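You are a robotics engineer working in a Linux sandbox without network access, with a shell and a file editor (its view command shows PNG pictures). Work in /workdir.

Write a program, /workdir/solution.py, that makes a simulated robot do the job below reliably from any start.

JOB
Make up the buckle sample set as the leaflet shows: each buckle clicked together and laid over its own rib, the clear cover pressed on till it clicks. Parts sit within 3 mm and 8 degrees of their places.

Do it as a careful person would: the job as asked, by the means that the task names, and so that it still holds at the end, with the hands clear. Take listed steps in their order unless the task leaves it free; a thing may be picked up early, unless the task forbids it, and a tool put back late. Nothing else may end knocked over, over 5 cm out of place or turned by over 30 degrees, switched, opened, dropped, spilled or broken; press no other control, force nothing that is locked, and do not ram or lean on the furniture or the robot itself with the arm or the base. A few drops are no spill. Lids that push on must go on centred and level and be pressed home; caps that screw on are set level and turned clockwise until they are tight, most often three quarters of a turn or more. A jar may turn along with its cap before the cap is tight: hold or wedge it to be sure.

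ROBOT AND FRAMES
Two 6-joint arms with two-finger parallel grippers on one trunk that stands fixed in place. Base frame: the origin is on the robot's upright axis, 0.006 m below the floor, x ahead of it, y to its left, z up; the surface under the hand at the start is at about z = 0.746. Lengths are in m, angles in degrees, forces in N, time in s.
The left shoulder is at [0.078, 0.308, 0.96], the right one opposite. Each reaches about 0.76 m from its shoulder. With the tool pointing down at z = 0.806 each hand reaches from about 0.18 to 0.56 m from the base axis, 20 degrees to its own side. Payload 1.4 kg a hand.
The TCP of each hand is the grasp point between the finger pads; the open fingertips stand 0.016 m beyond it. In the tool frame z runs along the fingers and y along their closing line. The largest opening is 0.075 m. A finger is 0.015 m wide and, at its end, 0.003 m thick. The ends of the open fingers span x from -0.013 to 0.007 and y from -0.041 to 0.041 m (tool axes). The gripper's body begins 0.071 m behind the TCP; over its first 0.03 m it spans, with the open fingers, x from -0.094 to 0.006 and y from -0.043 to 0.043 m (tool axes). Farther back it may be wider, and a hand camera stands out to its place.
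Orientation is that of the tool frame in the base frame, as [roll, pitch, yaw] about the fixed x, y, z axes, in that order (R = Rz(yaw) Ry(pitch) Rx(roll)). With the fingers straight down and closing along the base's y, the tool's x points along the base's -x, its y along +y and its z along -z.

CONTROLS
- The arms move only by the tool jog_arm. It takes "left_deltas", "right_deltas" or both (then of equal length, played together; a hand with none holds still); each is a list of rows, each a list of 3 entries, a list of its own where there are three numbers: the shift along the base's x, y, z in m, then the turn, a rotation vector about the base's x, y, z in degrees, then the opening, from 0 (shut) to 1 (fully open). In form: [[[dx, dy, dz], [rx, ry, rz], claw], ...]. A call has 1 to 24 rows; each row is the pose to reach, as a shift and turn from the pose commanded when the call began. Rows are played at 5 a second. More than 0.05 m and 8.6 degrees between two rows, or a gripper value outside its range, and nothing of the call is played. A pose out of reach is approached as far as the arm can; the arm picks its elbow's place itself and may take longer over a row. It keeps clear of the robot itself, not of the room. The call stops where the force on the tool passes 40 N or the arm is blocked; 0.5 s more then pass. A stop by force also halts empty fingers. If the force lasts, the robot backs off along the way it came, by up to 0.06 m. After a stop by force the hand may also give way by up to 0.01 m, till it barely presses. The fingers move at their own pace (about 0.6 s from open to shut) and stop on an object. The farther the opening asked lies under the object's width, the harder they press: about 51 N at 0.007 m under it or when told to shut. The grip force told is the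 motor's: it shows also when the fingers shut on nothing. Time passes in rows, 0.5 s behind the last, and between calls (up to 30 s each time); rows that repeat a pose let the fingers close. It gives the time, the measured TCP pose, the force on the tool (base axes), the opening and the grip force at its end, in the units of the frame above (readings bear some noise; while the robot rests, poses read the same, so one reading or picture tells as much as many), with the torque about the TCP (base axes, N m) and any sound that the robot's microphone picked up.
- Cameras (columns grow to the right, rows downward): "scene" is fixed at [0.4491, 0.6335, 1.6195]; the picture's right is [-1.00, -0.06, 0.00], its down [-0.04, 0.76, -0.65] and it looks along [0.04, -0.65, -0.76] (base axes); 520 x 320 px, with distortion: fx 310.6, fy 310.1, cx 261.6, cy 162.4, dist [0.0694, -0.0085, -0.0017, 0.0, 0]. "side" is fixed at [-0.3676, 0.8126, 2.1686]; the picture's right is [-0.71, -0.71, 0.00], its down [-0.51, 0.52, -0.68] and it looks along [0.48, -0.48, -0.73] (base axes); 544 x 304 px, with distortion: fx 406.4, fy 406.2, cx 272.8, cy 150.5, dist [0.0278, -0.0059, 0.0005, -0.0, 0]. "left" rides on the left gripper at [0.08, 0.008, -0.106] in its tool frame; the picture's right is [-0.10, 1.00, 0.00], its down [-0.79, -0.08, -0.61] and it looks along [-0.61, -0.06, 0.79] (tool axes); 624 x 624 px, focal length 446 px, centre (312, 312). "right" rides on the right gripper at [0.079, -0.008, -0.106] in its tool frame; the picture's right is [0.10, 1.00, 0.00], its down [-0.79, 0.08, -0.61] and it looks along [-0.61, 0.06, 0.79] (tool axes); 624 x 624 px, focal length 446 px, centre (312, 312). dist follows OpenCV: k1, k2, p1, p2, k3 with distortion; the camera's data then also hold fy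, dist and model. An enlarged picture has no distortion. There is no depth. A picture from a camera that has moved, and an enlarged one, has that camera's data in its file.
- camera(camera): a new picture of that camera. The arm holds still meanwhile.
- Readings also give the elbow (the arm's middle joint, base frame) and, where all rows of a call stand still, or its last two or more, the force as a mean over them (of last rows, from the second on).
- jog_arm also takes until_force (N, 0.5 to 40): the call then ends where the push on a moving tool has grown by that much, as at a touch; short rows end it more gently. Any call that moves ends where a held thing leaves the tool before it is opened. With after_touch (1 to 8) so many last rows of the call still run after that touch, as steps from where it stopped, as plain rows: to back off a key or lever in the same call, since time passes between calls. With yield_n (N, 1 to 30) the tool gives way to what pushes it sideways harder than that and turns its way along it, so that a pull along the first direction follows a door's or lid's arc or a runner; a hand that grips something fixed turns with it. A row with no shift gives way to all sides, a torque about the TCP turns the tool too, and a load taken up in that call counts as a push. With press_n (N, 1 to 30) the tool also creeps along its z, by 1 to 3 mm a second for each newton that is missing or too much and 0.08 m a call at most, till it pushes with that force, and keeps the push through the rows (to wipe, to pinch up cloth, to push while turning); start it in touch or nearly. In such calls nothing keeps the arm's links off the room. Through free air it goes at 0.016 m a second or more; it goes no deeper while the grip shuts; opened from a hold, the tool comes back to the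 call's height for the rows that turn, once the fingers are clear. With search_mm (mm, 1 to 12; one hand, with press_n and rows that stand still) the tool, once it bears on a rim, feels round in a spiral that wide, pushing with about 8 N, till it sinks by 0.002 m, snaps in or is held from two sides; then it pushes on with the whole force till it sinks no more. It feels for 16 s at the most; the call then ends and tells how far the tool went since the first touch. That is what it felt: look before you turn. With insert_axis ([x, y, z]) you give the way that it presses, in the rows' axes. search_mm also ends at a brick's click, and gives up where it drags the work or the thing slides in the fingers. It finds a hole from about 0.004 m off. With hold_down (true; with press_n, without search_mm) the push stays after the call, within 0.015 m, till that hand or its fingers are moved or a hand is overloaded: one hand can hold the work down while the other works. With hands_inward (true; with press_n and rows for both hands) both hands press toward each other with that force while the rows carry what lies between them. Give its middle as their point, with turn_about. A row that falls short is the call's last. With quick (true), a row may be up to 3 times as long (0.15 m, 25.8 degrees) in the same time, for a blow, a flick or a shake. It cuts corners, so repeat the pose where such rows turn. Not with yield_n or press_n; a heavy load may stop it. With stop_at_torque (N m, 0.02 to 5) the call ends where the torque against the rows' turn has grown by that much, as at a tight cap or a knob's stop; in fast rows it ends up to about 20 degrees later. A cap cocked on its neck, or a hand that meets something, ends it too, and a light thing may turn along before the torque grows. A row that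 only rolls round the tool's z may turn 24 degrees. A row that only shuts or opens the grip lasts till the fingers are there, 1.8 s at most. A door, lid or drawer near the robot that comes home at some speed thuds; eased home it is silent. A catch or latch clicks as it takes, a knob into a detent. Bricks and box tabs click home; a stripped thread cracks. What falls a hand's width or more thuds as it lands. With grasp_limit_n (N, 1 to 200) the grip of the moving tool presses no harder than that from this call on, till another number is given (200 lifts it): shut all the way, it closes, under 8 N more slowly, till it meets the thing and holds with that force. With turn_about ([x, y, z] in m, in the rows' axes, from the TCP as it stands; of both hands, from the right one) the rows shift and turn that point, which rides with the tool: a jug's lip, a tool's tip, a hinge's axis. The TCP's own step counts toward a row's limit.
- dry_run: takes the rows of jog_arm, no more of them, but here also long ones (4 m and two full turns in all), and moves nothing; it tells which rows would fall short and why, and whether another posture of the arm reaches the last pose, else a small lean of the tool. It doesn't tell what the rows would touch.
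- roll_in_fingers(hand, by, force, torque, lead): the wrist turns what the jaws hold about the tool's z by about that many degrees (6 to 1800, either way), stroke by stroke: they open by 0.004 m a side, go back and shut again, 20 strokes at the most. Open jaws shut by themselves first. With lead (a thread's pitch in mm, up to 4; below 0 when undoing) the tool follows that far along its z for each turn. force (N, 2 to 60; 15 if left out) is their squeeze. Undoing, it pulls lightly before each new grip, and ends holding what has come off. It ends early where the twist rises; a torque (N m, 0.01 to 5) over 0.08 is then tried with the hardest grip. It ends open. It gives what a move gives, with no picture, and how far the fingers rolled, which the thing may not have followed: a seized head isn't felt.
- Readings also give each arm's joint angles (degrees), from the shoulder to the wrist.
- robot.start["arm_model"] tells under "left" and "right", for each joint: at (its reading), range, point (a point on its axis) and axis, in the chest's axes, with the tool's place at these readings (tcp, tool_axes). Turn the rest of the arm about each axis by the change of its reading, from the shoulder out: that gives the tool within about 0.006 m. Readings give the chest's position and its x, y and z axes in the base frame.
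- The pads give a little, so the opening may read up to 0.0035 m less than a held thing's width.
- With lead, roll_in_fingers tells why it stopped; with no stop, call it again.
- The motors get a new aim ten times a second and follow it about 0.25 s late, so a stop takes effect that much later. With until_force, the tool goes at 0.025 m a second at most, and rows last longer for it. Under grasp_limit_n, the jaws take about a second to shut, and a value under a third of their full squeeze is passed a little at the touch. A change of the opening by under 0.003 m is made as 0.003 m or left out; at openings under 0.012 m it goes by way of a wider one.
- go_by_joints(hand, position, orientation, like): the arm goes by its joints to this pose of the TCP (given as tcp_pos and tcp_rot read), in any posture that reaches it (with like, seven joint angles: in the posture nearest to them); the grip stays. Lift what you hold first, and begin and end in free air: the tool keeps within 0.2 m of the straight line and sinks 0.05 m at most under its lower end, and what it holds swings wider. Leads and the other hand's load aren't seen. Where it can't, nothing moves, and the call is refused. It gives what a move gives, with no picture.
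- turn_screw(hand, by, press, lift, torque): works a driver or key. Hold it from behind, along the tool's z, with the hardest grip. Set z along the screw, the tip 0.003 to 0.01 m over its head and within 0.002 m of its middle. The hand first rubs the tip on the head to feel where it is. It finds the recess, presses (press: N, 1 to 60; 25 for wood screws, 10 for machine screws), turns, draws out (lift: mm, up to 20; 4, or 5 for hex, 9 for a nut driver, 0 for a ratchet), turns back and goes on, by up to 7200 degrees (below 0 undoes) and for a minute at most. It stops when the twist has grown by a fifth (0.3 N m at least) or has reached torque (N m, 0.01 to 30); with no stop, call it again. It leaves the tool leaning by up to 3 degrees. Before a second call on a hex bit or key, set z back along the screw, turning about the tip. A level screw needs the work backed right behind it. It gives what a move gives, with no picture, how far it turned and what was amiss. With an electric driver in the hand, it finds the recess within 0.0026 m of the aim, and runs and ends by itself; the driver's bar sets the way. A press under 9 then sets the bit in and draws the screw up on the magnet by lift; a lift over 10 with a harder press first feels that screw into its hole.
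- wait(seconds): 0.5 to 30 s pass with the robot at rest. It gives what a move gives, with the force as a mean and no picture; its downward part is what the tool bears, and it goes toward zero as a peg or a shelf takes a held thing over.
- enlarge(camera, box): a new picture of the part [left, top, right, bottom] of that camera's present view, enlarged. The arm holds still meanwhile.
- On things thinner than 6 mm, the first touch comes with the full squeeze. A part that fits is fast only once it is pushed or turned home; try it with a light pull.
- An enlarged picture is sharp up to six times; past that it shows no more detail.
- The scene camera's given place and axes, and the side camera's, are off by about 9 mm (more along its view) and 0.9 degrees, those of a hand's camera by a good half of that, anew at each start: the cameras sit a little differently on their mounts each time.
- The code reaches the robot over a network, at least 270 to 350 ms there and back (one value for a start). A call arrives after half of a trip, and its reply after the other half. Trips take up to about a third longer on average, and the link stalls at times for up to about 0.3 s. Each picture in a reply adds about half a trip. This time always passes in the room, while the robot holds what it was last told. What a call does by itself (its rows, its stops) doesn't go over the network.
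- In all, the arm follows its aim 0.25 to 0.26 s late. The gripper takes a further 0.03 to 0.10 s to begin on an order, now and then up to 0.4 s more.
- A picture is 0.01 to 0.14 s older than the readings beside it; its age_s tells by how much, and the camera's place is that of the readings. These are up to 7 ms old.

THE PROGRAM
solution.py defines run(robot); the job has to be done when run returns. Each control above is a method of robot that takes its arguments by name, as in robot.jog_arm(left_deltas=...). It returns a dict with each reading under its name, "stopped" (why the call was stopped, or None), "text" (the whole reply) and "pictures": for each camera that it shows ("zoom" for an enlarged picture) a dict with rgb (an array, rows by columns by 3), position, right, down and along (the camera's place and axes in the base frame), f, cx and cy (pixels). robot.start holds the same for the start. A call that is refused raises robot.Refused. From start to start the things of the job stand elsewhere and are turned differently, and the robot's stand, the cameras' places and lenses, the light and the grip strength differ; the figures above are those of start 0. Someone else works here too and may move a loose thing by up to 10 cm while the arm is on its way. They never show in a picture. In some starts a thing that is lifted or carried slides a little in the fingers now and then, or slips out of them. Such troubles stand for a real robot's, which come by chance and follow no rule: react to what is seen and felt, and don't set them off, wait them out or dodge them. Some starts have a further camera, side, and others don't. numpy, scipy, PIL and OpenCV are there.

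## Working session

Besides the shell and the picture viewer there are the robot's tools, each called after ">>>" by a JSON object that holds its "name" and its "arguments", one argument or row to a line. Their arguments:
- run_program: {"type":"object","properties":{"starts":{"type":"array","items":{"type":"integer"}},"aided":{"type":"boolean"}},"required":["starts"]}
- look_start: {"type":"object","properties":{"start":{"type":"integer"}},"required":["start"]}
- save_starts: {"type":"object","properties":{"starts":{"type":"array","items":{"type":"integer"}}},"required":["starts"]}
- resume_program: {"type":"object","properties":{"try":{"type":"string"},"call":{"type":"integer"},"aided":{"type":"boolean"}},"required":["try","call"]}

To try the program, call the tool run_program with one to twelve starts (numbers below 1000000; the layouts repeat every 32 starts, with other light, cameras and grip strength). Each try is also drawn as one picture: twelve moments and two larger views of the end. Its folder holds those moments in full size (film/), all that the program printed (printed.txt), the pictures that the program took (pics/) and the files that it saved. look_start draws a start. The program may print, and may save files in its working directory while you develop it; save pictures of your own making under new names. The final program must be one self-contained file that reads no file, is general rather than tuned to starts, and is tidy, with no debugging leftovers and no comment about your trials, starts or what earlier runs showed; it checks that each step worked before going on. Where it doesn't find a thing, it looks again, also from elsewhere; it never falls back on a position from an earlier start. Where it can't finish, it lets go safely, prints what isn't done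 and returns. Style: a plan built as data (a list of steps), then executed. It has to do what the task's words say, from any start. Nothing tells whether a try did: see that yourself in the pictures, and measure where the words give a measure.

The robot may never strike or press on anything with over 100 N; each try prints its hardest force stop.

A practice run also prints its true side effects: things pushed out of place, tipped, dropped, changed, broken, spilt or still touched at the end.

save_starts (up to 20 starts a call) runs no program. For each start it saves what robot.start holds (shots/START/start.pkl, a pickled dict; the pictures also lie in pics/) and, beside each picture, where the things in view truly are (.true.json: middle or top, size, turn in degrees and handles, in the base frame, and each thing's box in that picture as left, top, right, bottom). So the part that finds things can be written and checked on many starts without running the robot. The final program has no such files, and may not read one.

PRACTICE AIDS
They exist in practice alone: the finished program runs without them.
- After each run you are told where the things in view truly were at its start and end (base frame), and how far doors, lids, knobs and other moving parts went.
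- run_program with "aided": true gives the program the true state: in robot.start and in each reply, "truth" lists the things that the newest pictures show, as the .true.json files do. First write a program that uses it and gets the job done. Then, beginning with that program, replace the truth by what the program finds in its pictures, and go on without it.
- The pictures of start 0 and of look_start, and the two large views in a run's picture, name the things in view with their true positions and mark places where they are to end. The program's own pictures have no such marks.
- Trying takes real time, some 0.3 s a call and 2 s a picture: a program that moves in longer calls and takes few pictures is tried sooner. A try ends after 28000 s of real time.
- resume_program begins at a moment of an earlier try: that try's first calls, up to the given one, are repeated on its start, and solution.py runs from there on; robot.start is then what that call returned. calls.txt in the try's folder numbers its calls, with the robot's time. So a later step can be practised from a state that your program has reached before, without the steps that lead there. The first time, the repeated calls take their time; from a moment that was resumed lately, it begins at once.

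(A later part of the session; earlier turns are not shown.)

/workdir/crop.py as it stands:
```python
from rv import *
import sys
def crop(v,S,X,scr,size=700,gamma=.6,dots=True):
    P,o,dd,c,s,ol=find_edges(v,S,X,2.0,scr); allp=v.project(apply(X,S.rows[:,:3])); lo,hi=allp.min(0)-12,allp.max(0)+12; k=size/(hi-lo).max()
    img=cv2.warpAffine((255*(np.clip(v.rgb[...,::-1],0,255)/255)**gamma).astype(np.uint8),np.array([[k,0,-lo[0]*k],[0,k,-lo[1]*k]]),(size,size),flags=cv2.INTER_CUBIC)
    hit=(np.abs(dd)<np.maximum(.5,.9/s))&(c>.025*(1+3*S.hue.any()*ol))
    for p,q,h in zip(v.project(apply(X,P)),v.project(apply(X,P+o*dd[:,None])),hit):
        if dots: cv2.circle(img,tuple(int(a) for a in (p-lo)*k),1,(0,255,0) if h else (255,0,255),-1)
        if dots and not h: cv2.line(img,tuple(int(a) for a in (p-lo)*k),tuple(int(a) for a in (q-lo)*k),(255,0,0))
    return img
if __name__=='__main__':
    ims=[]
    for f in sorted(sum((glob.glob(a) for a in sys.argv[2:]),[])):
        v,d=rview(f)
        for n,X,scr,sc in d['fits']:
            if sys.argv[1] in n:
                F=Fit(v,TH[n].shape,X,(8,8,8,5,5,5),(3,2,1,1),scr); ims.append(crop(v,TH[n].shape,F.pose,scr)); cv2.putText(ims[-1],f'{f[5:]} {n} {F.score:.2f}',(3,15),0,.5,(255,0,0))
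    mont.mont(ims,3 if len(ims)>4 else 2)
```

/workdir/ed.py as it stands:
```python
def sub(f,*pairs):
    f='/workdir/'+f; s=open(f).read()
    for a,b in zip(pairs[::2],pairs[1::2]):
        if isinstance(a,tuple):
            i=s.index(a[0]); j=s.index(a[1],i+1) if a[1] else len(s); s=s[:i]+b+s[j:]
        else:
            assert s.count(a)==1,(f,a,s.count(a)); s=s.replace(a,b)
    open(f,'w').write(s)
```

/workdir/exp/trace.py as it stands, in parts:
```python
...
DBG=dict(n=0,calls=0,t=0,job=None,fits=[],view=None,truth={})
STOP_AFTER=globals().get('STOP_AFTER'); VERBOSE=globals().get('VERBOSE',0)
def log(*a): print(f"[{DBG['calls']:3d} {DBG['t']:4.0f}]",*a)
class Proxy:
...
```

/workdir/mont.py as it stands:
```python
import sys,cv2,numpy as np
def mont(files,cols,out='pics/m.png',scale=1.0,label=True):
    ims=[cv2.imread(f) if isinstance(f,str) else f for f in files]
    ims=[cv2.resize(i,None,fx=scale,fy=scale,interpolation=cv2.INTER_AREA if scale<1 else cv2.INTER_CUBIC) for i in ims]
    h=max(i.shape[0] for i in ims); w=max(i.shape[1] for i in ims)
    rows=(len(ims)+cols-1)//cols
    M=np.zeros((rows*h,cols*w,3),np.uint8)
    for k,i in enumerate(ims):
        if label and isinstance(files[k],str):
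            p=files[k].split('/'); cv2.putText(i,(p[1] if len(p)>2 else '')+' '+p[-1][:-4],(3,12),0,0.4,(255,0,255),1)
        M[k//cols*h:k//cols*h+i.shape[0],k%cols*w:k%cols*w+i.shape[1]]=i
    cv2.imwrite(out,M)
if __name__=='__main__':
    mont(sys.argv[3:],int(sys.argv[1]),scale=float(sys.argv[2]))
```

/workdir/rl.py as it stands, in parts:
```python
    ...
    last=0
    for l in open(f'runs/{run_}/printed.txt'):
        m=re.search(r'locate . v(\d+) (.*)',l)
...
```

>>> {"name": "run_program", "arguments": {
  "starts": [32,33,34,35,36,37]
}}

```text
start 32: the program ran to its end; ended at 970 s after 429 calls; force stops 0; side effects: none; picture: runs/034_start32/film.png
truly, at the start (base frame, m): grey sample base middle [0.484, -0.043, 0.745], turned -61.0 degrees; red buckle housing middle [0.555, 0.142, 0.738], turned -71.0 degrees; green buckle housing middle [0.391, 0.226, 0.739], turned -90.0 degrees; black buckle housing middle [0.598, 0.319, 0.74], turned -51.0 degrees; red buckle tongue middle [0.55, -0.213, 0.738], turned -88.0 degrees; green buckle tongue middle [0.428, -0.211, 0.739], turned -105.0 degrees; black buckle tongue middle [0.677, -0.417, 0.74], turned -101.0 degrees; clear sample cover middle [0.657, -0.024, 0.756], turned -83.0 degrees
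truly, at the end (base frame, m): grey sample base middle [0.405, -0.026, 0.745], turned -125.0 degrees; red buckle housing middle [0.457, 0.021, 0.75], turned -124.0 degrees; green buckle housing middle [0.425, -0.029, 0.751], turned -125.0 degrees; black buckle housing middle [0.388, -0.088, 0.752], turned -124.0 degrees; red buckle tongue middle [0.439, 0.033, 0.75], turned -124.0 degrees; green buckle tongue middle [0.407, -0.017, 0.751], turned -125.0 degrees; black buckle tongue middle [0.37, -0.076, 0.752], turned -124.0 degrees; clear sample cover middle [0.276, 0.033, 0.756], turned -124.0 degrees
-3.13  0.75] B [ 414.9  -32.6    0.3 -125.6    0.1]
[392  887]   watch v108 cover:0.96/170 base:0.90/279 seat[10.32 -4.27 30.42 -2.3  -2.86 -0.3 ] B [ 414.3  -31.8    0.4 -125.5    0.1]
[403  911]   watch v109 cover:0.97/169 base:0.97/288 seat[ 8.51 -1.02 26.03 -1.68 -2.91  0.53] B [ 414.7  -32.     0.3 -125.5    0.1]
press the cover on: the right hand does not come to its place
[413  935] STEP let go safely cpu 54
[414  936]    grip 47.3
[419  950] STEP press the cover on cpu 55
[419  950]   choose cover ('right', 'yaw', 90, 'x', 0, 'tilt', 0, 71.6, None)
[422  960]   locate r v110 cover:0.94/234 [285.1  32.7   2.8  55.1   0.2]
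[423  963]    < jog_arm ["right hand out of reach, approached as far as the arm can: row 8 (row 8: the arm would meet the robot's body; short by 0.006 m and 0.0 degrees)"]
[423  963]   take width 72.0 47.6
press the cover on: the right arm: out of reach
[423  963] STEP let go safely cpu 55
[424  965]    < jog_arm ["right hand out of reach, approached as far as the arm can: row 1 (row 1: the arm would meet the robot's body; short by 0.004 m and 0.0 degrees)"]
let go safely: the right arm: out of reach
[424  965] STEP let go safely cpu 55
[425  966]    < jog_arm ["right hand out of reach, approached as far as the arm can: row 1 (row 1: the arm would meet the robot's body; short by 0.004 m and 0.0 degrees)"]
let go safely: the right arm: out of reach
[425  966] STEP let go safely cpu 55
[426  967]    < jog_arm ["right hand out of reach, approached as far as the arm can: row 1 (row 1: the arm would meet the robot's body; short by 0.006 m and 1.0 degrees)"]
let go safely: the right arm: out of reach
[426  967] STEP let go safely cpu 55
[427  968]    < jog_arm ["right hand out of reach, approached as far as the arm can: row 1 (row 1: the arm would meet the robot's body; short by 0.005 m and 1.0 degrees)"]
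let go safely: the right arm: out of reach
[427  968] STEP let go safely cpu 55
[428  969]    < jog_arm ["right hand out of reach, approached as far as the arm can: row 1 (row 1: the arm would meet the robot's body; short by 0.005 m and 1.0 degrees)"]
let go safely: the right arm: out of reach
[428  969] STEP let go safely cpu 55
[429  970]    < jog_arm ["right hand out of reach, approached as far as the arm can: row 1 (row 1: the arm would meet the robot's body; short by 0.005 m and 1.0 degrees)"]
let go safely: the right arm: out of reach
Not done: let go safely; press the cover on; take the hands away
[429  970] END real 1003 cpu 55

start 33: the program ran to its end; ended at 702 s after 299 calls; force stops 0; side effects: none; picture: runs/034_start33/film.png
truly, at the start (base frame, m): grey sample base middle [0.371, -0.071, 0.755], turned 74.0 degrees; red buckle housing middle [0.461, 0.117, 0.749], turned -81.0 degrees; green buckle housing middle [0.534, 0.211, 0.749], turned -134.0 degrees; black buckle housing middle [0.651, 0.284, 0.75], turned -57.0 degrees; red buckle tongue middle [0.508, -0.347, 0.749], turned -112.0 degrees; green buckle tongue middle [0.429, -0.237, 0.749], turned -110.0 degrees; black buckle tongue middle [0.431, -0.329, 0.75], turned -92.0 degrees; clear sample cover middle [0.626, -0.175, 0.766], turned -87.0 degrees
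truly, at the end (base frame, m): grey sample base middle [0.363, -0.021, 0.755], turned -139.0 degrees; red buckle housing middle [0.426, 0.012, 0.761], turned -139.0 degrees; green buckle housing middle [0.382, -0.029, 0.761], turned -139.0 degrees; black buckle housing middle [0.332, -0.076, 0.762], turned -139.0 degrees; red buckle tongue middle [0.412, 0.028, 0.761], turned -139.0 degrees; green buckle tongue middle [0.368, -0.013, 0.761], turned -139.0 degrees; black buckle tongue middle [0.318, -0.06, 0.762], turned -139.0 degrees; clear sample cover middle [0.363, -0.021, 0.771], turned -139.0 degrees
 r v082 base:0.89/363 black housing:0.99/107 black tongue:0.97/150 seat[-0.5  35.27  0.91  1.5  -0.    0.03]
[243  566]   land [0.05 1.67 4.06] [ 0.29 -0.25 -0.15] F [ 0.3 -1.   3.6]
[244  568]    < jog_arm ['heard: snap']
[244  568]    grip 54.9
[246  573] STEP press the cover on cpu 40
[246  573]   choose cover ('right', 'yaw', 270, 'x', 0, 'tilt', 30, 71.6, array([500., -90.,  43.]))
[248  578]   locate r v083 cover:0.99/244 [ 638.5 -164.1    1.7   94.     0.3]
[250  584]   land [-2.1  -0.15 -2.43] [-0.24  0.47  0.26] F [-4.3 -1.1 -0.3]
[251  585]    grip 47.3
[252  585]   take width 47.3 47.6
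[257  601]   choose cover ('right', 'yaw', 270, 'x', 0, 'tilt', 0, 71.6, None)
[259  604]   locate r v085 cover:0.98/245 [497.2 -84.4   1.2  43.6   0.1]
[261  611]   land [-0.83 -0.66  1.21] [ 0.42 -0.11  0.25] F [-2.3 -2.1  0.5]
[262  613]    grip 47.3
[263  613]   take width 47.3 47.6
[265  618]   watch v087 cover:0.97/126 base:0.81/216 seat[11.   -5.04 33.72 -0.41 -3.78  0.97] B [ 372.6  -16.1    0.3 -137.7    0.1]
[269  627]   watch v088 cover:0.97/125 base:0.88/226 seat[12.97 -1.31 33.3  -1.05 -3.94  0.18] B [ 372.8  -16.3    0.4 -137.6    0. ]
[271  632]   watch v089 cover:0.96/103 base:0.93/181 seat[ 0.17 -7.93  2.82 -0.57  0.48 -0.01] B [ 365.4  -11.8    0.3 -137.4    0. ]
[273  636]   watch v090 cover:0.97/133 base:0.85/220 seat[11.23 -1.08 29.58 -0.86 -3.45  0.02] B [ 372.7  -15.8    0.4 -137.4    0.1]
[275  640]   watch v091 cover:0.97/137 base:0.89/166 seat[ 7.68  0.06 33.92 -0.78 -3.42  0.04] B [ 375.4  -14.5   -3.9 -137.4    0.1]
[278  646]   watch v092 cover:0.96/133 base:0.89/227 seat[15.43 -1.38 31.33 -0.94 -4.28  0.06] B [ 372.7  -15.9    0.3 -137.4    0.1]
[283  657]   watch v093 cover:0.97/138 base:0.87/191 seat[10.54 -0.21 31.27 -0.61 -3.27  0.04] B [ 372.9  -15.6    0.4 -137.4    0.1]
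[285  662]   watch v094 cover:0.96/107 base:0.93/179 seat[ 0.12 -7.91  2.55 -0.29  0.68 -0.05] B [ 365.1  -11.1    0.2 -137.4    0. ]
[287  666]   watch v095 cover:0.97/137 base:0.83/221 seat[11.59 -1.37 28.16 -0.57 -3.12 -0.03] B [ 371.8  -15.3    0.4 -137.5    0.1]
[289  670]   watch v096 cover:0.97/141 base:0.84/189 seat[ 9.71 -0.31 28.24 -0.35 -2.86  0.04] B [ 372.   -15.     0.4 -137.5    0.1]
[291  675]   watch v097 cover:0.96/103 base:0.93/181 seat[ 0.5  -1.23  2.41 -0.06  0.83 -0.16] B [ 367.9  -16.2    0.3 -137.4    0.1]
[293  685]    < jog_arm ['heard: snap']
[297  696] STEP take the hands away cpu 47
The set is made up.
[299  702] END real 746 cpu 47

start 34: the program ran to its end; ended at 823 s after 345 calls; force stops 0; side effects: none; picture: runs/034_start34/film.png
truly, at the start (base frame, m): grey sample base middle [0.422, -0.094, 0.758], turned 40.0 degrees; red buckle housing middle [0.607, 0.045, 0.751], turned -87.0 degrees; green buckle housing middle [0.417, 0.175, 0.752], turned -121.0 degrees; black buckle housing middle [0.554, 0.298, 0.753], turned -108.0 degrees; red buckle tongue middle [0.489, -0.397, 0.751], turned -102.0 degrees; green buckle tongue middle [0.474, -0.287, 0.752], turned -67.0 degrees; black buckle tongue middle [0.693, -0.358, 0.753], turned -109.0 degrees; clear sample cover middle [0.66, -0.149, 0.769], turned -86.0 degrees
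truly, at the end (base frame, m): grey sample base middle [0.389, -0.018, 0.758], turned -140.0 degrees; red buckle housing middle [0.452, 0.015, 0.763], turned -139.0 degrees; green buckle housing middle [0.408, -0.026, 0.764], turned -140.0 degrees; black buckle housing middle [0.357, -0.072, 0.765], turned -141.0 degrees; red buckle tongue middle [0.439, 0.031, 0.763], turned -139.0 degrees; green buckle tongue middle [0.394, -0.01, 0.764], turned -140.0 degrees; black buckle tongue middle [0.343, -0.056, 0.765], turned -141.0 degrees; clear sample cover middle [0.389, -0.018, 0.773], turned -140.0 degrees
te r v087 base:0.89/359 black housing:0.98/115 black tongue:0.93/150 seat[-0.32 34.68  0.9   1.5   0.01 -0.93]
[271  648]   land [-0.34  1.04  3.56] [ 0.13 -0.48 -0.35] F [-2.1 -0.9  1.5]
[272  650]    < jog_arm ['heard: snap']
[272  650]    grip 54.8
[274  654] STEP press the cover on cpu 44
[274  654]   choose cover ('right', 'yaw', 270, 'x', 0, 'tilt', 36, 71.6, array([500., -90.,  43.]))
[276  659]   locate r v088 cover:0.98/235 [ 656.3 -134.1    1.9   95.3    0.3]
[280  670]   land [-0.52  0.61  1.5 ] [-0.11 -0.12 -0.28] F [-0.5  0.5 -0.1]
[281  672]    grip 47.0
[282  672]   take width 47.0 47.6
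[287  687]   choose cover ('right', 'yaw', 270, 'x', 0, 'tilt', 0, 71.6, None)
[289  691]   locate r v090 cover:0.91/233 [498.5 -88.1   0.2  42.3   0.2]
[291  698]   land [-0.89  1.18 -1.12] [ 0.32  0.07 -0.21] F [-2.  -1.3  0.1]
[292  700]    grip 47.3
[293  700]   take width 47.3 47.6
[295  705]   watch v092 cover:0.96/111 base:0.97/208 seat[ 9.87 -9.41 30.98 -0.22 -3.44  0.42] B [ 378.5   -4.9    0.5 -137.9    0.3]
[299  713]   watch v093 cover:0.96/111 base:0.81/202 seat[ 9.23 -0.41 34.04  0.12 -3.49  0.17] B [ 379.6   -4.2   -2.7 -138.     0.2]
[301  717]   watch v094 cover:0.96/109 base:0.77/204 seat[14.27 -2.47 31.07 -0.29 -4.11 -0.16] B [ 377.9   -4.6    0.5 -137.9    0.2]
[305  726]   watch v095 cover:0.96/110 base:0.89/218 seat[10.64 -0.41 31.17  0.1  -3.33 -0.16] B [ 377.8   -4.9    0.2 -137.9    0.2]
[307  731]   watch v096 cover:0.94/72 base:0.92/139 seat[ 8.86 -1.58 15.53 -8.86  0.17 -0.15] B [ 376.2   -7.8   -0.7 -138.1    0.3]
[309  735]   watch v097 cover:0.96/108 base:0.72/221 seat[12.54 -1.9  26.41 -8.87 -1.51 -0.22] B [ 377.7   -6.5    0.8 -138.1    0.2]
[311  738]   watch v098 cover:0.95/81 base:0.89/233 seat[10.34  6.81 31.67 -1.17 -3.22  0.24] B [ 382.6  -12.7    0.2 -138.1    0.3]
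[322  762]   watch v099 cover:0.95/80 base:0.88/194 seat[ 8.27  0.37 34.98 -0.86 -3.45  0.39] B [ 385.2  -12.2   -3.5 -138.4    0.3]
[326  770]   watch v100 cover:0.96/110 base:0.75/241 seat[13.66 -8.53 31.56 -1.5  -4.27 -0.21] B [ 378.7   -7.1    0.1 -138.     0.2]
[331  780]   watch v101 cover:0.96/93 base:0.79/263 seat[12.4   5.16 32.29 -0.57 -3.7  -0.09] B [ 382.4  -12.5    0.2 -138.     0.2]
[336  793]   watch v102 cover:0.95/76 base:0.90/182 seat[ 0.05  0.48  2.78 -0.48  0.65  0.13] B [ 378.8  -13.4   -0.3 -138.1    0.4]
[338  803]    < jog_arm ['heard: snap']
[342  814] STEP take the hands away cpu 51
The set is made up.
[345  822] END real 853 cpu 51

start 35: the program ran to its end; ended at 1027 s after 452 calls; force stops 0; side effects: none; picture: runs/034_start35/film.png
truly, at the start (base frame, m): grey sample base middle [0.377, -0.016, 0.748], turned -72.0 degrees; red buckle housing middle [0.519, 0.075, 0.742], turned -77.0 degrees; green buckle housing middle [0.459, 0.184, 0.742], turned -124.0 degrees; black buckle housing middle [0.668, 0.236, 0.743], turned -76.0 degrees; red buckle tongue middle [0.454, -0.382, 0.742], turned -84.0 degrees; green buckle tongue middle [0.401, -0.271, 0.742], turned -98.0 degrees; black buckle tongue middle [0.654, -0.427, 0.743], turned -98.0 degrees; clear sample cover middle [0.66, 0.012, 0.759], turned -100.0 degrees
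truly, at the end (base frame, m): grey sample base middle [0.374, -0.012, 0.748], turned -133.0 degrees; red buckle housing middle [0.433, 0.028, 0.754], turned -133.0 degrees; green buckle housing middle [0.394, -0.017, 0.754], turned -133.0 degrees; black buckle housing middle [0.348, -0.071, 0.755], turned -133.0 degrees; red buckle tongue middle [0.417, 0.043, 0.754], turned -133.0 degrees; green buckle tongue middle [0.378, -0.003, 0.754], turned -133.0 degrees; black buckle tongue middle [0.333, -0.056, 0.755], turned -133.0 degrees; clear sample cover middle [0.291, 0.121, 0.759], turned 48.0 degrees
   1.95  32.86   0.1    3.85   0.09] B [ 365.7   -5.9   -0.4 -133.2    0.2]
[381  875]   watch v108 cover:0.95/107 base:0.74/195 seat[-10.08   1.33  25.54   0.28   1.8    0.33] B [ 364.5   -6.7   -2.1 -133.2    0.3]
[383  878]   watch v109 cover:0.98/106 base:0.73/215 seat[-11.4    1.73  28.75   0.66   2.34   0.34] B [ 365.1   -6.6   -0.3 -133.2    0.3]
[389  891]   watch v110 cover:0.96/108 base:0.82/189 seat[-9.26  0.56 32.92  0.54  2.9   0.23] B [ 366.9   -5.6   -3.2 -133.2    0.1]
[391  894]   watch v111 cover:0.96/108 base:0.75/211 seat[-13.45   1.53  29.98   0.87   3.33   0.1 ] B [ 365.4   -6.4   -0.3 -133.1    0.2]
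[394  900]   watch v112 cover:0.96/109 base:0.89/218 seat[-10.42   1.1   29.88   0.84   2.8    0.11] B [ 365.6   -6.4   -0.2 -133.1    0.2]
[396  904]   watch v113 cover:0.96/108 base:0.83/242 seat[-8.7  -6.91 24.32  1.22  0.8   0.22] B [ 369.7  -12.6   -2.6 -133.2    0.7]
[398  908]   watch v114 cover:0.96/110 base:0.81/214 seat[-10.11   1.15  28.54   1.27   1.75   0.22] B [ 365.1   -7.    -0.4 -133.2    0.4]
[409  930]   watch v115 cover:0.96/109 base:0.80/194 seat[-12.     0.97  31.67   1.18   2.67   0.31] B [ 365.    -7.1   -0.4 -133.2    0.2]
[420  951]   watch v116 cover:0.96/109 base:0.76/217 seat[-11.98   1.45  31.79   0.99   2.76   0.19] B [ 365.    -7.    -0.3 -133.2    0.2]
[422  956]   watch v117 cover:0.96/107 base:0.80/202 seat[-8.66  1.33 23.74  1.19  0.88  0.17] B [ 363.6   -7.3   -2.2 -133.     0.4]
[424  960]   watch v118 cover:0.96/109 base:0.83/219 seat[-10.25   1.17  27.43   1.22   1.47   0.34] B [ 364.7   -7.3   -0.2 -133.2    0.3]
[432  978]   watch v119 cover:0.96/110 base:0.80/196 seat[-9.72  0.5  33.88  0.7   2.95  0.37] B [ 366.3   -6.5   -3.3 -133.3    0.1]
[434  981]   watch v120 cover:0.96/108 base:0.66/244 seat[-15.15   2.16  30.79   1.04   3.54   0.03] B [ 364.6   -7.5   -0.2 -133.2    0.2]
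[437  987]   watch v121 cover:0.96/111 base:0.79/197 seat[-9.88  0.16 33.98  0.4   2.89  0.2 ] B [ 366.2   -6.7   -3.3 -133.4    0. ]
[439  991]   watch v122 cover:0.96/109 base:0.65/249 seat[-14.18   1.41  30.87   0.87   3.34  -0.12] B [ 364.9   -7.4   -0.2 -133.2    0.2]
[443 1000]   watch v123 cover:0.94/72 base:0.83/145 seat[-9.08 -7.09 19.92  3.72  0.05  0.41] B [ 368.7  -15.3   -1.8 -133.1    0.2]
press the cover on: the cover does not go into its seat
[444 1004] STEP let go safely cpu 61
[445 1006]    grip 47.5
[450 1019] STEP take the hands away cpu 61
Not done: press the cover on
[452 1027] END real 1118 cpu 61

start 36: the program ran to its end; ended at 956 s after 419 calls; force stops 0; side effects: none; picture: runs/034_start36/film.png
truly, at the start (base frame, m): grey sample base middle [0.392, -0.037, 0.753], turned -61.0 degrees; red buckle housing middle [0.452, 0.118, 0.747], turned -84.0 degrees; green buckle housing middle [0.472, 0.201, 0.747], turned -126.0 degrees; black buckle housing middle [0.604, 0.3, 0.748], turned -58.0 degrees; red buckle tongue middle [0.504, -0.35, 0.747], turned -120.0 degrees; green buckle tongue middle [0.588, -0.154, 0.747], turned -75.0 degrees; black buckle tongue middle [0.562, -0.428, 0.748], turned -82.0 degrees; clear sample cover middle [0.625, 0.11, 0.764], turned 84.0 degrees
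truly, at the end (base frame, m): grey sample base middle [0.378, -0.021, 0.753], turned -145.0 degrees; red buckle housing middle [0.443, 0.006, 0.759], turned -145.0 degrees; green buckle housing middle [0.395, -0.031, 0.759], turned -145.0 degrees; black buckle housing middle [0.34, -0.072, 0.76], turned -145.0 degrees; red buckle tongue middle [0.431, 0.023, 0.759], turned -145.0 degrees; green buckle tongue middle [0.383, -0.013, 0.759], turned -145.0 degrees; black buckle tongue middle [0.328, -0.055, 0.76], turned -145.0 degrees; clear sample cover middle [0.378, -0.021, 0.768], turned -145.0 degrees
1 black tongue:0.95/152 seat[-0.53 35.41  0.92  1.5  -0.   -0.07]
[300  675]   land [1.28 0.2  2.97] [ 0.73 -1.22 -0.57] F [-0.3  0.1  3.7]
[301  677]    < jog_arm ['heard: snap']
[301  677]    grip 54.9
[303  682] STEP press the cover on cpu 46
[303  682]   choose cover ('left', 'yaw', 270, 'x', 0, 'tilt', 28, 71.6, array([560., 120.,   5.]))
[307  694]   locate l v094 cover:0.98/241 [618.5 104.9  -2.5  83.5   0.3]
[311  705]   land [ 0.34  1.04 -0.62] [ 0.65 -0.11 -0.26] F [-1.8  0.1 -0.1]
[312  707]    grip 47.4
[313  707]   take width 47.4 47.6
[319  724]   choose cover ('left', 'yaw', 90, 'x', 0, 'tilt', 0, 71.6, None)
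[322  735]   locate l v096 cover:0.98/235 [556.8 126.2  -3.6   5.3   0.5]
[324  741]   land [-4.08  1.87 -2.78] [-0.9   0.   -0.32] F [ 1.1  0.  -0.2]
[325  743]    grip 47.1
[326  743]   take width 47.1 47.6
[329  755]   watch v098 cover:0.97/128 base:0.90/230 seat[-2.33 11.45 24.81  4.47  0.49  1.12] B [ 367.9  -24.7    0.1 -145.5    0.1]
press the cover on: the left hand does not come to its place
[339  780] STEP let go safely cpu 49
[340  782]    grip 47.4
[345  796] STEP press the cover on cpu 49
[345  796]   choose cover ('left', 'yaw', 90, 'x', 0, 'tilt', 0, 71.6, None)
[347  799]   locate l v099 cover:0.98/245 [ 288.8   89.3   -1.1 -145.7    0.1]
[349  805]   land [-2.1   2.17 -2.27] [ 0.09  0.86 -0.06] F [ 0.8 -1.2 -1.4]
[350  807]    grip 47.4
[351  807]   take width 47.4 47.6
[353  814]   watch v101 cover:0.96/109 base:0.94/230 seat[-3.61 10.49 35.44  3.31  0.35  0.32] B [ 367.6  -24.8   -0.3 -145.5    0.1]
[364  836]   watch v102 cover:0.96/110 base:0.91/232 seat[-1.85 12.32 34.58  3.67 -0.18 -0.01] B [ 367.4  -24.5   -0.2 -145.5    0.1]
[375  857]   watch v103 cover:0.96/110 base:0.93/232 seat[-1.92 12.19 34.54  3.61 -0.19 -0.08] B [ 367.3  -24.5   -0.1 -145.4    0.1]
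[386  879]   watch v104 cover:0.96/109 base:0.92/232 seat[-1.73 11.69 31.72  3.55 -0.21  0.16] B [ 367.4  -24.2   -0.3 -145.4    0.1]
[396  898]   watch v105 cover:0.96/110 base:0.91/233 seat[-1.65  9.88 29.53  3.28 -0.18  0.06] B [ 367.9  -24.8   -0.1 -145.4    0.1]
[408  923]   watch v106 cover:0.95/79 base:0.96/185 seat[-0.48  0.84  5.02  0.03 -0.65 -0.16] B [ 365.3  -22.9   -0.4 -145.5    0.2]
[410  926]   watch v107 cover:0.95/77 base:0.97/186 seat[-0.46  0.81  4.99  0.05 -0.64 -0.19] B [ 365.3  -23.    -0.4 -145.4    0.2]
[412  936]    < jog_arm ['heard: snap']
[416  947] STEP take the hands away cpu 54
The set is made up.
[419  956] END real 967 cpu 54

start 37: the program ran to its end; ended at 898 s after 381 calls; force stops 0; side effects: none; picture: runs/034_start37/film.png
truly, at the start (base frame, m): grey sample base middle [0.388, -0.073, 0.757], turned -112.0 degrees; red buckle housing middle [0.483, 0.143, 0.751], turned -57.0 degrees; green buckle housing middle [0.611, 0.084, 0.751], turned -111.0 degrees; black buckle housing middle [0.64, 0.188, 0.752], turned -87.0 degrees; red buckle tongue middle [0.456, -0.349, 0.751], turned -93.0 degrees; green buckle tongue middle [0.491, -0.258, 0.751], turned -101.0 degrees; black buckle tongue middle [0.419, -0.422, 0.752], turned -88.0 degrees; clear sample cover middle [0.588, -0.088, 0.768], turned -81.0 degrees
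truly, at the end (base frame, m): grey sample base middle [0.381, -0.009, 0.757], turned -140.0 degrees; red buckle housing middle [0.445, 0.024, 0.763], turned -140.0 degrees; green buckle housing middle [0.4, -0.016, 0.763], turned -139.0 degrees; black buckle housing middle [0.349, -0.063, 0.764], turned -140.0 degrees; red buckle tongue middle [0.431, 0.04, 0.763], turned -140.0 degrees; green buckle tongue middle [0.386, 0.0, 0.763], turned -139.0 degrees; black buckle tongue middle [0.335, -0.047, 0.764], turned -140.0 degrees; clear sample cover middle [0.381, -0.009, 0.772], turned -140.0 degrees
h v087 black tongue:1.00/140 base:1.00/115 seat[-1.87 12.11 -0.29 -0.    0.46 -2.09] B [ 372.    -3.6    0.7 -139.6    0. ]
[298  693]   locate r v088 base:0.98/165 black tongue:0.98/208 seat[-1.93 11.44  0.28  1.5   0.02 -1.9 ]
[298  693] STEP push the black tongue in cpu 44
[301  701]   locate r v089 base:0.98/212 black housing:0.94/139 black tongue:0.75/272 seat[-0.87  9.96  0.26  1.5   0.01 -0.98]
[304  712]   land [-2.1   1.36 -0.45] [ 0.05 -0.18 -0.39] F [ 0.8  0.1 -1.1]
[307  718]   locate r v090 base:0.95/394 black housing:0.61/127 black tongue:0.92/156 seat[-0.4  33.47  0.87  1.5   0.   -0.35]
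[307  718] STEP click the black buckle shut cpu 47
[309  722]   locate r v091 base:0.99/326 black housing:0.98/108 black tongue:0.93/153 seat[-0.37 35.55  0.93  1.5   0.   -0.15]
[311  728]   land [-0.67  1.42  3.49] [-0.02 -0.59 -0.24] F [-0.9 -0.1  1.9]
[312  730]    < jog_arm ['heard: snap']
[312  730]    grip 55.1
[314  735] STEP press the cover on cpu 48
[314  735]   choose cover ('right', 'yaw', 270, 'x', 0, 'tilt', 24, 71.6, array([530., -60.,  42.]))
[316  739]   locate r v092 cover:0.98/245 [586.8 -81.9  -0.4 100.5   0.3]
[319  748]   land [-4.9  -1.85 -0.45] [0.17 0.54 0.05] F [2.8 1.2 0.9]
[320  750]    grip 47.3
[321  750]   take width 47.3 47.6
[326  764]   choose cover ('right', 'yaw', 90, 'x', 0, 'tilt', 0, 71.6, None)
[329  775]   locate r v094 cover:0.98/237 [527.6 -56.3   0.   42.6   0.2]
[331  782]   land [-3.39  1.82 -1.47] [-0.41 -0.22 -0.33] F [ 0.1 -0.3  0.3]
[332  783]    grip 47.3
[333  783]   take width 47.3 47.6
[335  789]   watch v096 cover:0.97/119 base:0.67/244 seat[ 9.52  1.66 32.86  0.9  -3.84  0.33] B [ 377.    -3.6    0.2 -138.2    0.1]
[346  813]   watch v097 cover:0.97/119 base:0.68/229 seat[18.37 13.95 20.51  0.88 -4.38  0.44] B [ 378.8  -14.7   14.  -138.3    0. ]
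[357  836]   watch v098 cover:0.95/119 base:0.64/259 seat[ 6.88 -4.81 41.4  -0.38 -3.44  0.  ] B [ 377.6   -7.4    5.  -138.2    0. ]
[361  844]   watch v099 cover:0.97/118 base:0.70/210 seat[ 8.85 -3.77 33.59  0.81 -2.81 -0.61] B [ 375.4   -2.5    0.2 -137.6    0.6]
[365  852]   watch v100 cover:0.97/119 base:0.63/259 seat[11.75  5.6  33.66  0.61 -3.98  0.7 ] B [ 377.8   -4.5    0.2 -138.2    0.1]
[371  866]   watch v101 cover:0.95/86 base:0.88/166 seat[-1.93  2.13 -0.3  -0.46  0.2   0.05] B [ 378.3   -5.8    2.7 -138.2    0.2]
[373  876]    < jog_arm ['heard: snap']
[377  887] STEP take the hands away cpu 54
The set is made up.
[381  898] END real 882 cpu 54
```

```bash
cd /workdir && python3 - <<'E'
from ed import sub
sub('exp/trace.py','''def log(*a): print(f"[{DBG['calls']:3d} {DBG['t']:4.0f}]",*a)''','''import builtins
def log(*a):
    with open('log.txt','a') as f: builtins.print(f"[{DBG['calls']:3d} {DBG['t']:4.0f}]",*a,file=f)
def print(*a): log('!!',*a); builtins.print(f"[{DBG['calls']}]",*[str(x)[:150] for x in a])''')
sub('rl.py',"open(f'runs/{run_}/printed.txt')","open(f'runs/{run_}/log.txt')")
E
for d in runs/0[23]*; do [ -f $d/log.txt ] || cp $d/printed.txt $d/log.txt; done; for s in 32 33 34 35 36 37; do echo == $s; grep -v '^\[' runs/034_start$s/log.txt | cut -c1-150 | uniq; done; ls runs/034_start32 | grep -v '^v\|state'; du -sh runs; df -h /workdir | tail -1
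```

```text
== 32
lay the black housing over its rib: the left hand does not come to its place
line up the green tongue: the green tongue does not enter its housing
press the cover on: the right hand does not come to its place
press the cover on: the right arm: out of reach
let go safely: the right arm: out of reach
Not done: let go safely; press the cover on; take the hands away
== 33
The set is made up.
== 34
lay the red housing over its rib: the fingers missed the red housing
lay the red housing over its rib: the red housing is not where it was
The set is made up.
== 35
press the cover on: the cover did not click
press the cover on: the right hand does not come to its place
press the cover on: the cover does not go into its seat
Not done: press the cover on
== 36
draw the base near: the left arm: stopped in row 14 (left hand): the held thing left the tool; the commanded pose is now the measured one
lay the black housing over its rib: the fingers missed the black housing
line up the green tongue: the green tongue does not enter its housing
press the cover on: the left hand does not come to its place
The set is made up.
== 37
calibrate the arms: the views of the base do not agree
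lay the green housing over its rib: the left hand does not come to its place
click the red buckle shut: the red buckle did not click
The set is made up.
calls.txt
film
film.png
log.txt
moves.pkl
pics
printed.txt
solution.py
2.4G	runs
/dev/vda        252G  4.0G   78G   5% /
```

```bash
cd /workdir && python3 mont.py 3 1 runs/034_start37/v09[67].jpg runs/034_start35/v11[09].jpg runs/034_start33/v089.jpg runs/034_start36/v101.jpg
```

```text
(no output)
```

View /workdir/pics/m.png

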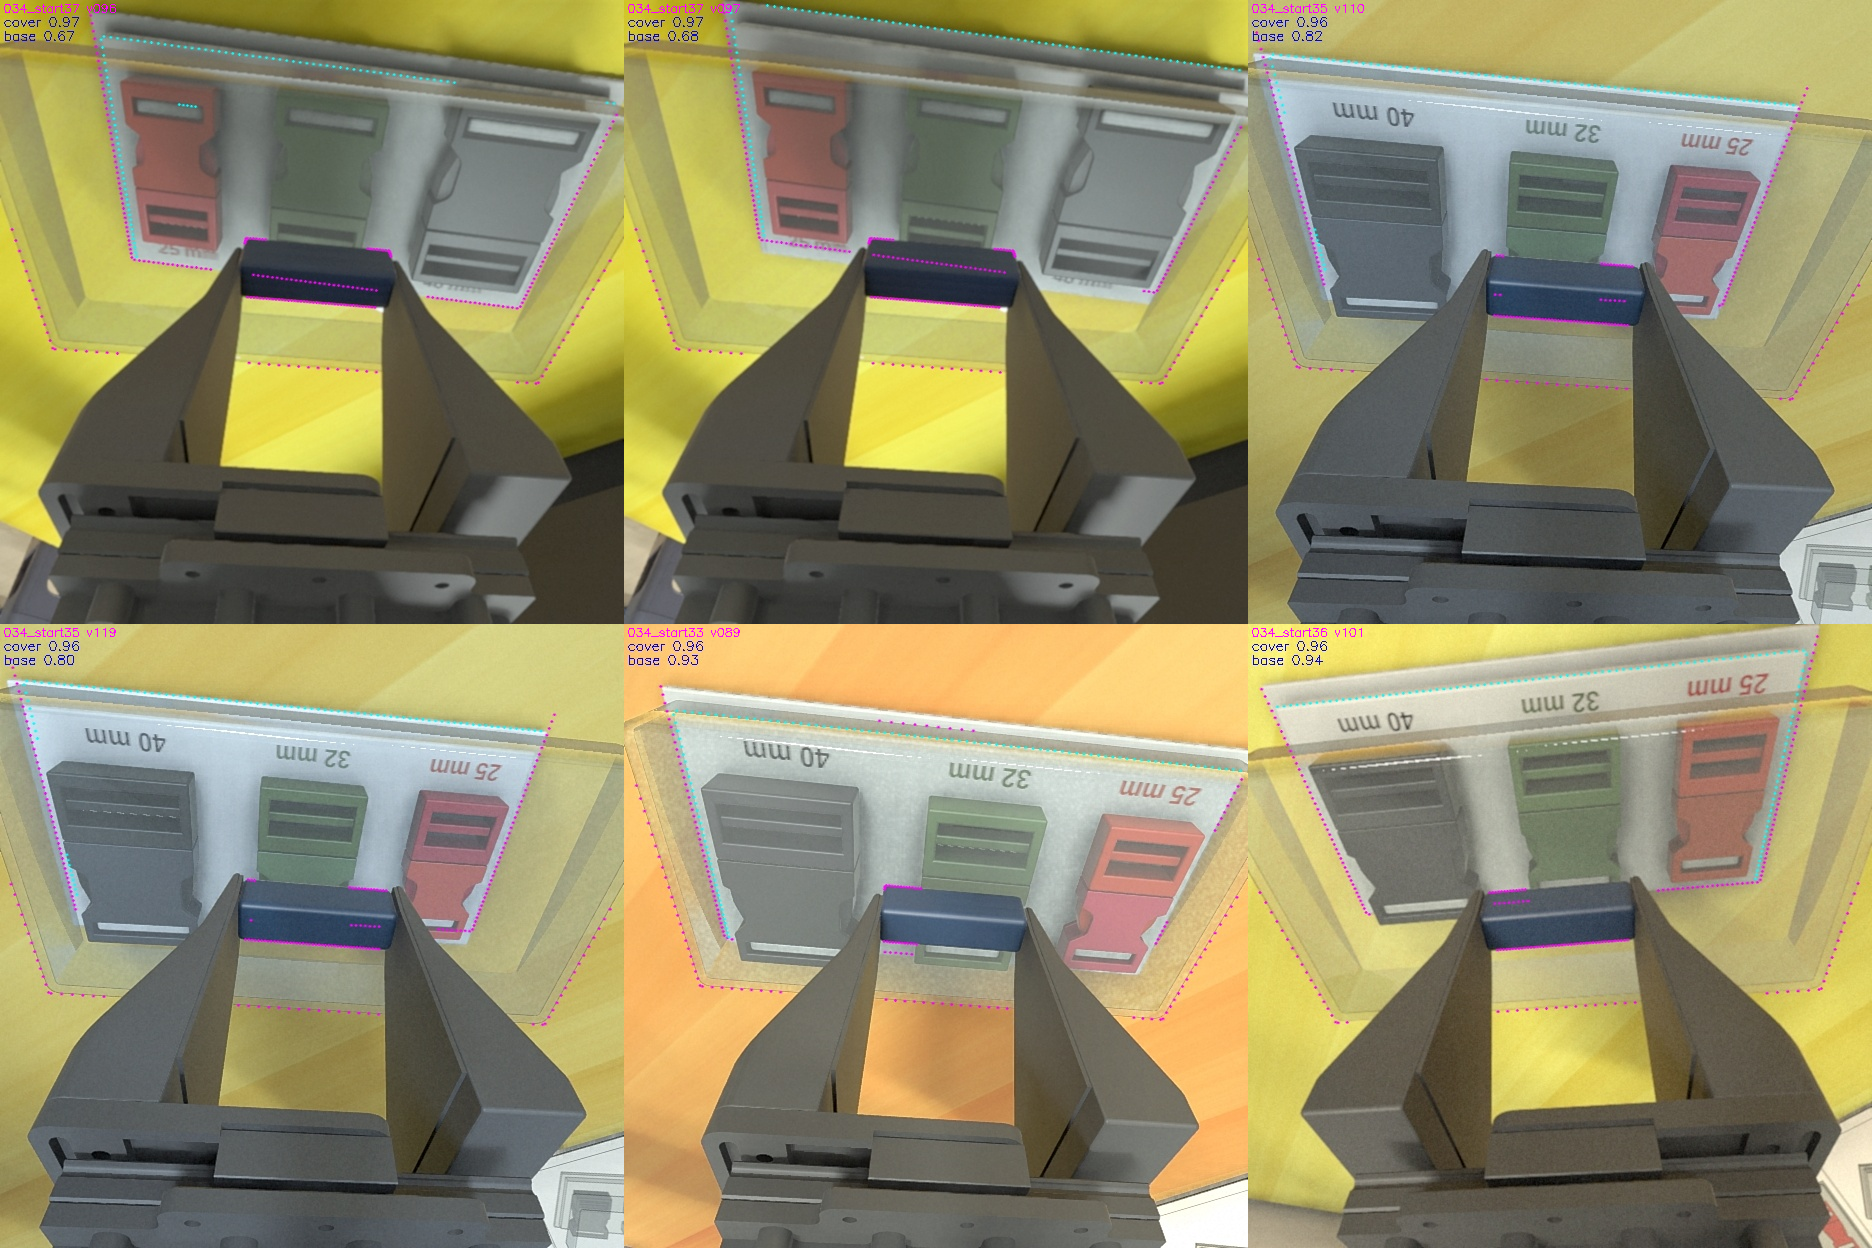

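```bash
cd /workdir && c(){ grep -B$3 -A$4 -m1 "$2" runs/034_start$1/log.txt | cut -c1-190; echo; }; c 32 "does not come" 9 0; c 32 "does not enter" 11 0; c 36 "does not enter" 10 0; c 37 "does not come" 7 0; c 37 "did not click" 7 12; c 37 "do not agree" 10 12
```

```text
[105  239]   choose black housing ('left', 'yaw', 90, 'x', 0, 'tilt', 0, 73.0, None)
[107  244]   locate l v040 black housing:1.00/151 [ 470.8  122.6   -1.7 -127.5    0.4]
[109  250]   land [-1.88  1.85  0.56] [ 0.14  0.43 -0.06] F [-2.3 -0.3  0.6]
[110  252]    grip 48.1
[111  252]   take width 48.1 49
[113  257]   watch v042 black housing:0.92/179 base:0.96/84 seat[ 0.07  3.78 23.62  0.69 -0.63  0.35] B [ 358.7    7.8    1.7 -128.2    0.1]
[118  267]   watch v043 black housing:0.92/179 base:0.93/60 seat[ 1.06  4.66 23.7   0.68 -0.74  0.36] B [ 358.8    8.4    1.5 -128.1    0.1]
[120  271]   watch v044 black housing:0.76/163 base:0.96/72 seat[ -1.01   0.75  14.54 -19.81   0.46   0.98] B [ 355.1   11.7   -0.6 -128.2    0.1]
[122  275]   watch v045 black housing:0.84/179 base:0.91/75 seat[-0.45 -0.07 10.48 -4.94  0.04 -0.22] B [ 356.3   10.7    0.1 -127.5    0.1]
lay the black housing over its rib: the left hand does not come to its place

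[241  540]   choose green tongue ('right', 'yaw', 90, 'x', 0, 'tilt', 0, 65.0, None)
[243  544]   locate r v071 green tongue:0.99/228 [ 432.1 -218.9   -1.9 -106.2    0.2]
[245  551]   land [-1.91 -0.16 -1.09] [ 0.32  0.42 -0.35] F [-1.6 -0.5  0.6]
[246  552]    grip 40.1
[247  552]   take width 40.1 41
[249  559]   watch v073 green tongue:1.00/111 base:1.00/210 seat[-11.08  -0.49  24.15   0.17   2.51  -0.01] B [ 363.5    9.9    1.5 -130.8    0.4]
[251  563]   watch v074 green tongue:0.99/124 base:0.99/173 seat[-1.09 -0.4   2.78  0.07 -0.53 -0.1 ] B [ 362.6    9.8    1.3 -130.7    0.3]
[253  567]   watch v075 green tongue:0.99/99 base:1.00/197 seat[-0.52  5.66  3.07  0.34 -0.39 -0.56] B [ 368.3    4.5    1.4 -132.1    0.3]
[255  571]   watch v076 green tongue:0.99/100 base:1.00/198 seat[-0.24  5.69  3.11  0.5  -0.39 -0.61] B [ 373.8   -1.     1.2 -133.1    0.2]
[257  575]   watch v077 green tongue:0.99/99 base:1.00/202 seat[ 0.14  5.74  3.14  0.73 -0.36 -0.6 ] B [ 379.7   -6.5    1.2 -134.2    0.2]
[259  579]   watch v078 green tongue:0.99/101 base:1.00/196 seat[ 0.33  5.76  3.19  0.92 -0.37 -0.64] B [ 384.6  -11.7    1.  -135.1    0.2]
line up the green tongue: the green tongue does not enter its housing

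[199  448]   land [-2.12 -1.67  0.27] [ 0.84  0.04 -0.13] F [2.1 1.4 0.3]
[200  450]    grip 40.3
[201  450]   take width 40.3 41
[204  459]   watch v067 green tongue:1.00/89 base:1.00/210 seat[-6.8  -1.15 15.69 -0.37  1.62 -0.75] B [ 349.2   -6.2    0.  -139.4    0.4]
[206  462]   watch v068 green tongue:1.00/92 base:1.00/204 seat[-7.67 -1.27 15.68 -0.3   1.7  -0.02] B [ 348.7   -6.3   -0.3 -139.4    0.4]
[208  466]   watch v069 green tongue:0.93/112 base:0.99/154 seat[ 0.24  0.49 -0.58  0.17 -0.36  0.  ] B [ 349.    -6.2   -0.4 -139.4    0.4]
[210  470]   watch v070 green tongue:0.86/95 base:0.99/181 seat[-0.7   5.94 -0.45 -0.73 -0.54 -1.37] B [ 350.7   -9.1   -0.  -139.7    0.2]
[212  475]   watch v071 green tongue:0.87/100 base:0.98/181 seat[-0.84  6.46 -0.3  -1.86 -0.72 -1.06] B [ 352.8  -12.2   -0.1 -141.3    0.2]
[214  479]   watch v072 green tongue:0.86/95 base:0.99/180 seat[-0.87  6.72 -0.02 -2.14 -0.8  -1.08] B [ 355.5  -15.1   -0.4 -142.     0.3]
[216  483]   watch v073 green tongue:0.87/94 base:1.00/184 seat[-0.75  6.68  0.27 -2.87 -0.99 -0.45] B [ 359.   -19.    -0.4 -143.8    0.3]
line up the green tongue: the green tongue does not enter its housing

[115  284]   land [-0.56  0.42  1.37] [ 0.34  0.04 -0.22] F [-3.5  2.6  0.7]
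[116  286]    grip 40.2
[117  286]   take width 40.2 41
[122  300]   choose green housing ('left', 'yaw', 90, 'x', 0, 'tilt', 6, 65.0, None)
[124  305]   locate l v045 green housing:0.99/184 [ 500.1   95.1   -3.3 -133.9    0.4]
[135  329]   land [-5.44  3.27 17.92] [ 0.51 -0.67 -0.39] F [ 2.1 -1.8 -1.1]
[135  329]   take width 65.1 41
lay the green housing over its rib: the left hand does not come to its place

[210  493]   locate r v068 base:0.99/148 red housing:1.00/109 red tongue:0.89/180 seat[-0.62 13.31  0.35  1.5   0.01 -0.77]
[213  502]   land [-1.06  0.26  1.43] [ 0.22 -0.21 -0.04] F [-0.7 -3.   0.1]
[216  510]   locate r v069 base:0.92/191 red housing:1.00/89 red tongue:0.90/140 seat[-0.34 25.88  0.68  1.5  -0.02  1.37]
[216  510] STEP click the red buckle shut cpu 34
[218  513]   locate r v070 base:0.99/165 red housing:1.00/91 red tongue:0.96/120 seat[-0.25 26.    0.68  1.5  -0.01  1.13]
[220  519]   land [1.5  2.38 8.38] [ 0.25 -0.71 -0.16] F [ 0.2 -0.2 -0.1]
[221  521]    grip 0.0
click the red buckle shut: the red buckle did not click
[223  526] STEP let go safely cpu 34
[225  530] STEP click the red buckle shut cpu 34
[227  532]   locate r v071 base:0.99/171 red housing:1.00/92 red tongue:0.96/120 seat[-0.25 25.98  0.68  1.5  -0.01  1.12]
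[239  558]   land [-0.78 -0.2   4.3 ] [ 1.14 -0.26 -0.73] F [1.4 1.5 1.7]
[240  560]    < jog_arm ['heard: snap']
[240  560]    grip 45.9
[242  564] STEP line up the green tongue cpu 35
[242  564]   choose green tongue ('right', 'yaw', 90, 'x', 0, 'tilt', 0, 65.0, None)
[244  569]   locate r v072 green tongue:0.98/221 [ 490.1 -254.    -3.1  -99.9    0.2]
[246  575]   land [0.41 1.49 1.86] [-0.21 -0.28 -0.21] F [ 1.3  0.  -0.5]
[247  577]    grip 40.2
[248  577]   take width 40.2 41

[  6    9] STEP calibrate the arms cpu 1
[  9   20]   fit_base v003 base:0.92/431 [ 393.  -94.  758.    3.   -4. -113.]
[ 11   26]   fit_base v004 base:0.99/376 [ 389.  -96.  758.    2.   -5. -113.]
[ 13   31]   fit_base v005 base:1.00/276 [ 359.  -39.  748.    5.   -4. -112.]
[ 15   39]   fit_base v006 base:0.93/423 [ 359.  -42.  752.    3.   -4. -113.]
[ 19   52]   fit_base v007 base:0.99/372 [ 348.  -21.  745.   -0.    1. -110.]
[ 21   58]   fit_base v008 base:0.97/527 [ 347.  -22.  748.   -0.    2. -110.]
[ 23   63]   fit_base v009 base:0.91/367 [ 349.  -22.  743.   -2.    0. -110.]
[ 25   69]   fit_base v010 base:0.83/476 [ 349.  -21.  744.   -1.    1. -110.]
[ 25   69]   biases {'left': array([  0.01,  14.47, -26.66,  17.99,  -2.52,   4.9 ]), 'right': array([-8.67, -3.68,  2.76,  0.37, -1.46, -0.75])} [ 382.58  -80.03  754.57   -0.     -0.   -11
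calibrate the arms: the views of the base do not agree
[ 25   69] STEP let go safely cpu 8
[ 27   75] STEP find the base cpu 8
[ 31   84]     search v012 base [346. -40. 744.] 0.93 503
[ 31   84]   spot v012 missing []
[ 31   84]     base [ 352.8  -36.8    3.7 -111.8    0.7]
[ 31   84] STEP calibrate the arms cpu 9
[ 34   94]   fit_base v013 base:0.92/433 [ 359.  -47.  757.    2.   -4. -113.]
[ 36  100]   fit_base v014 base:0.96/450 [ 354.  -48.  753.    2.   -4. -114.]
[ 38  106]   fit_base v015 base:0.91/375 [ 360.  -37.  750.    5.   -3. -112.]
[ 40  112]   fit_base v016 base:0.95/421 [ 358.  -42.  752.    3.   -4. -113.]
[ 44  125]   fit_base v017 base:0.99/378 [ 348.  -22.  745.   -0.    1. -110.]
[ 46  131]   fit_base v018 base:0.97/528 [ 348.  -22.  748.   -0.    2. -110.]
```

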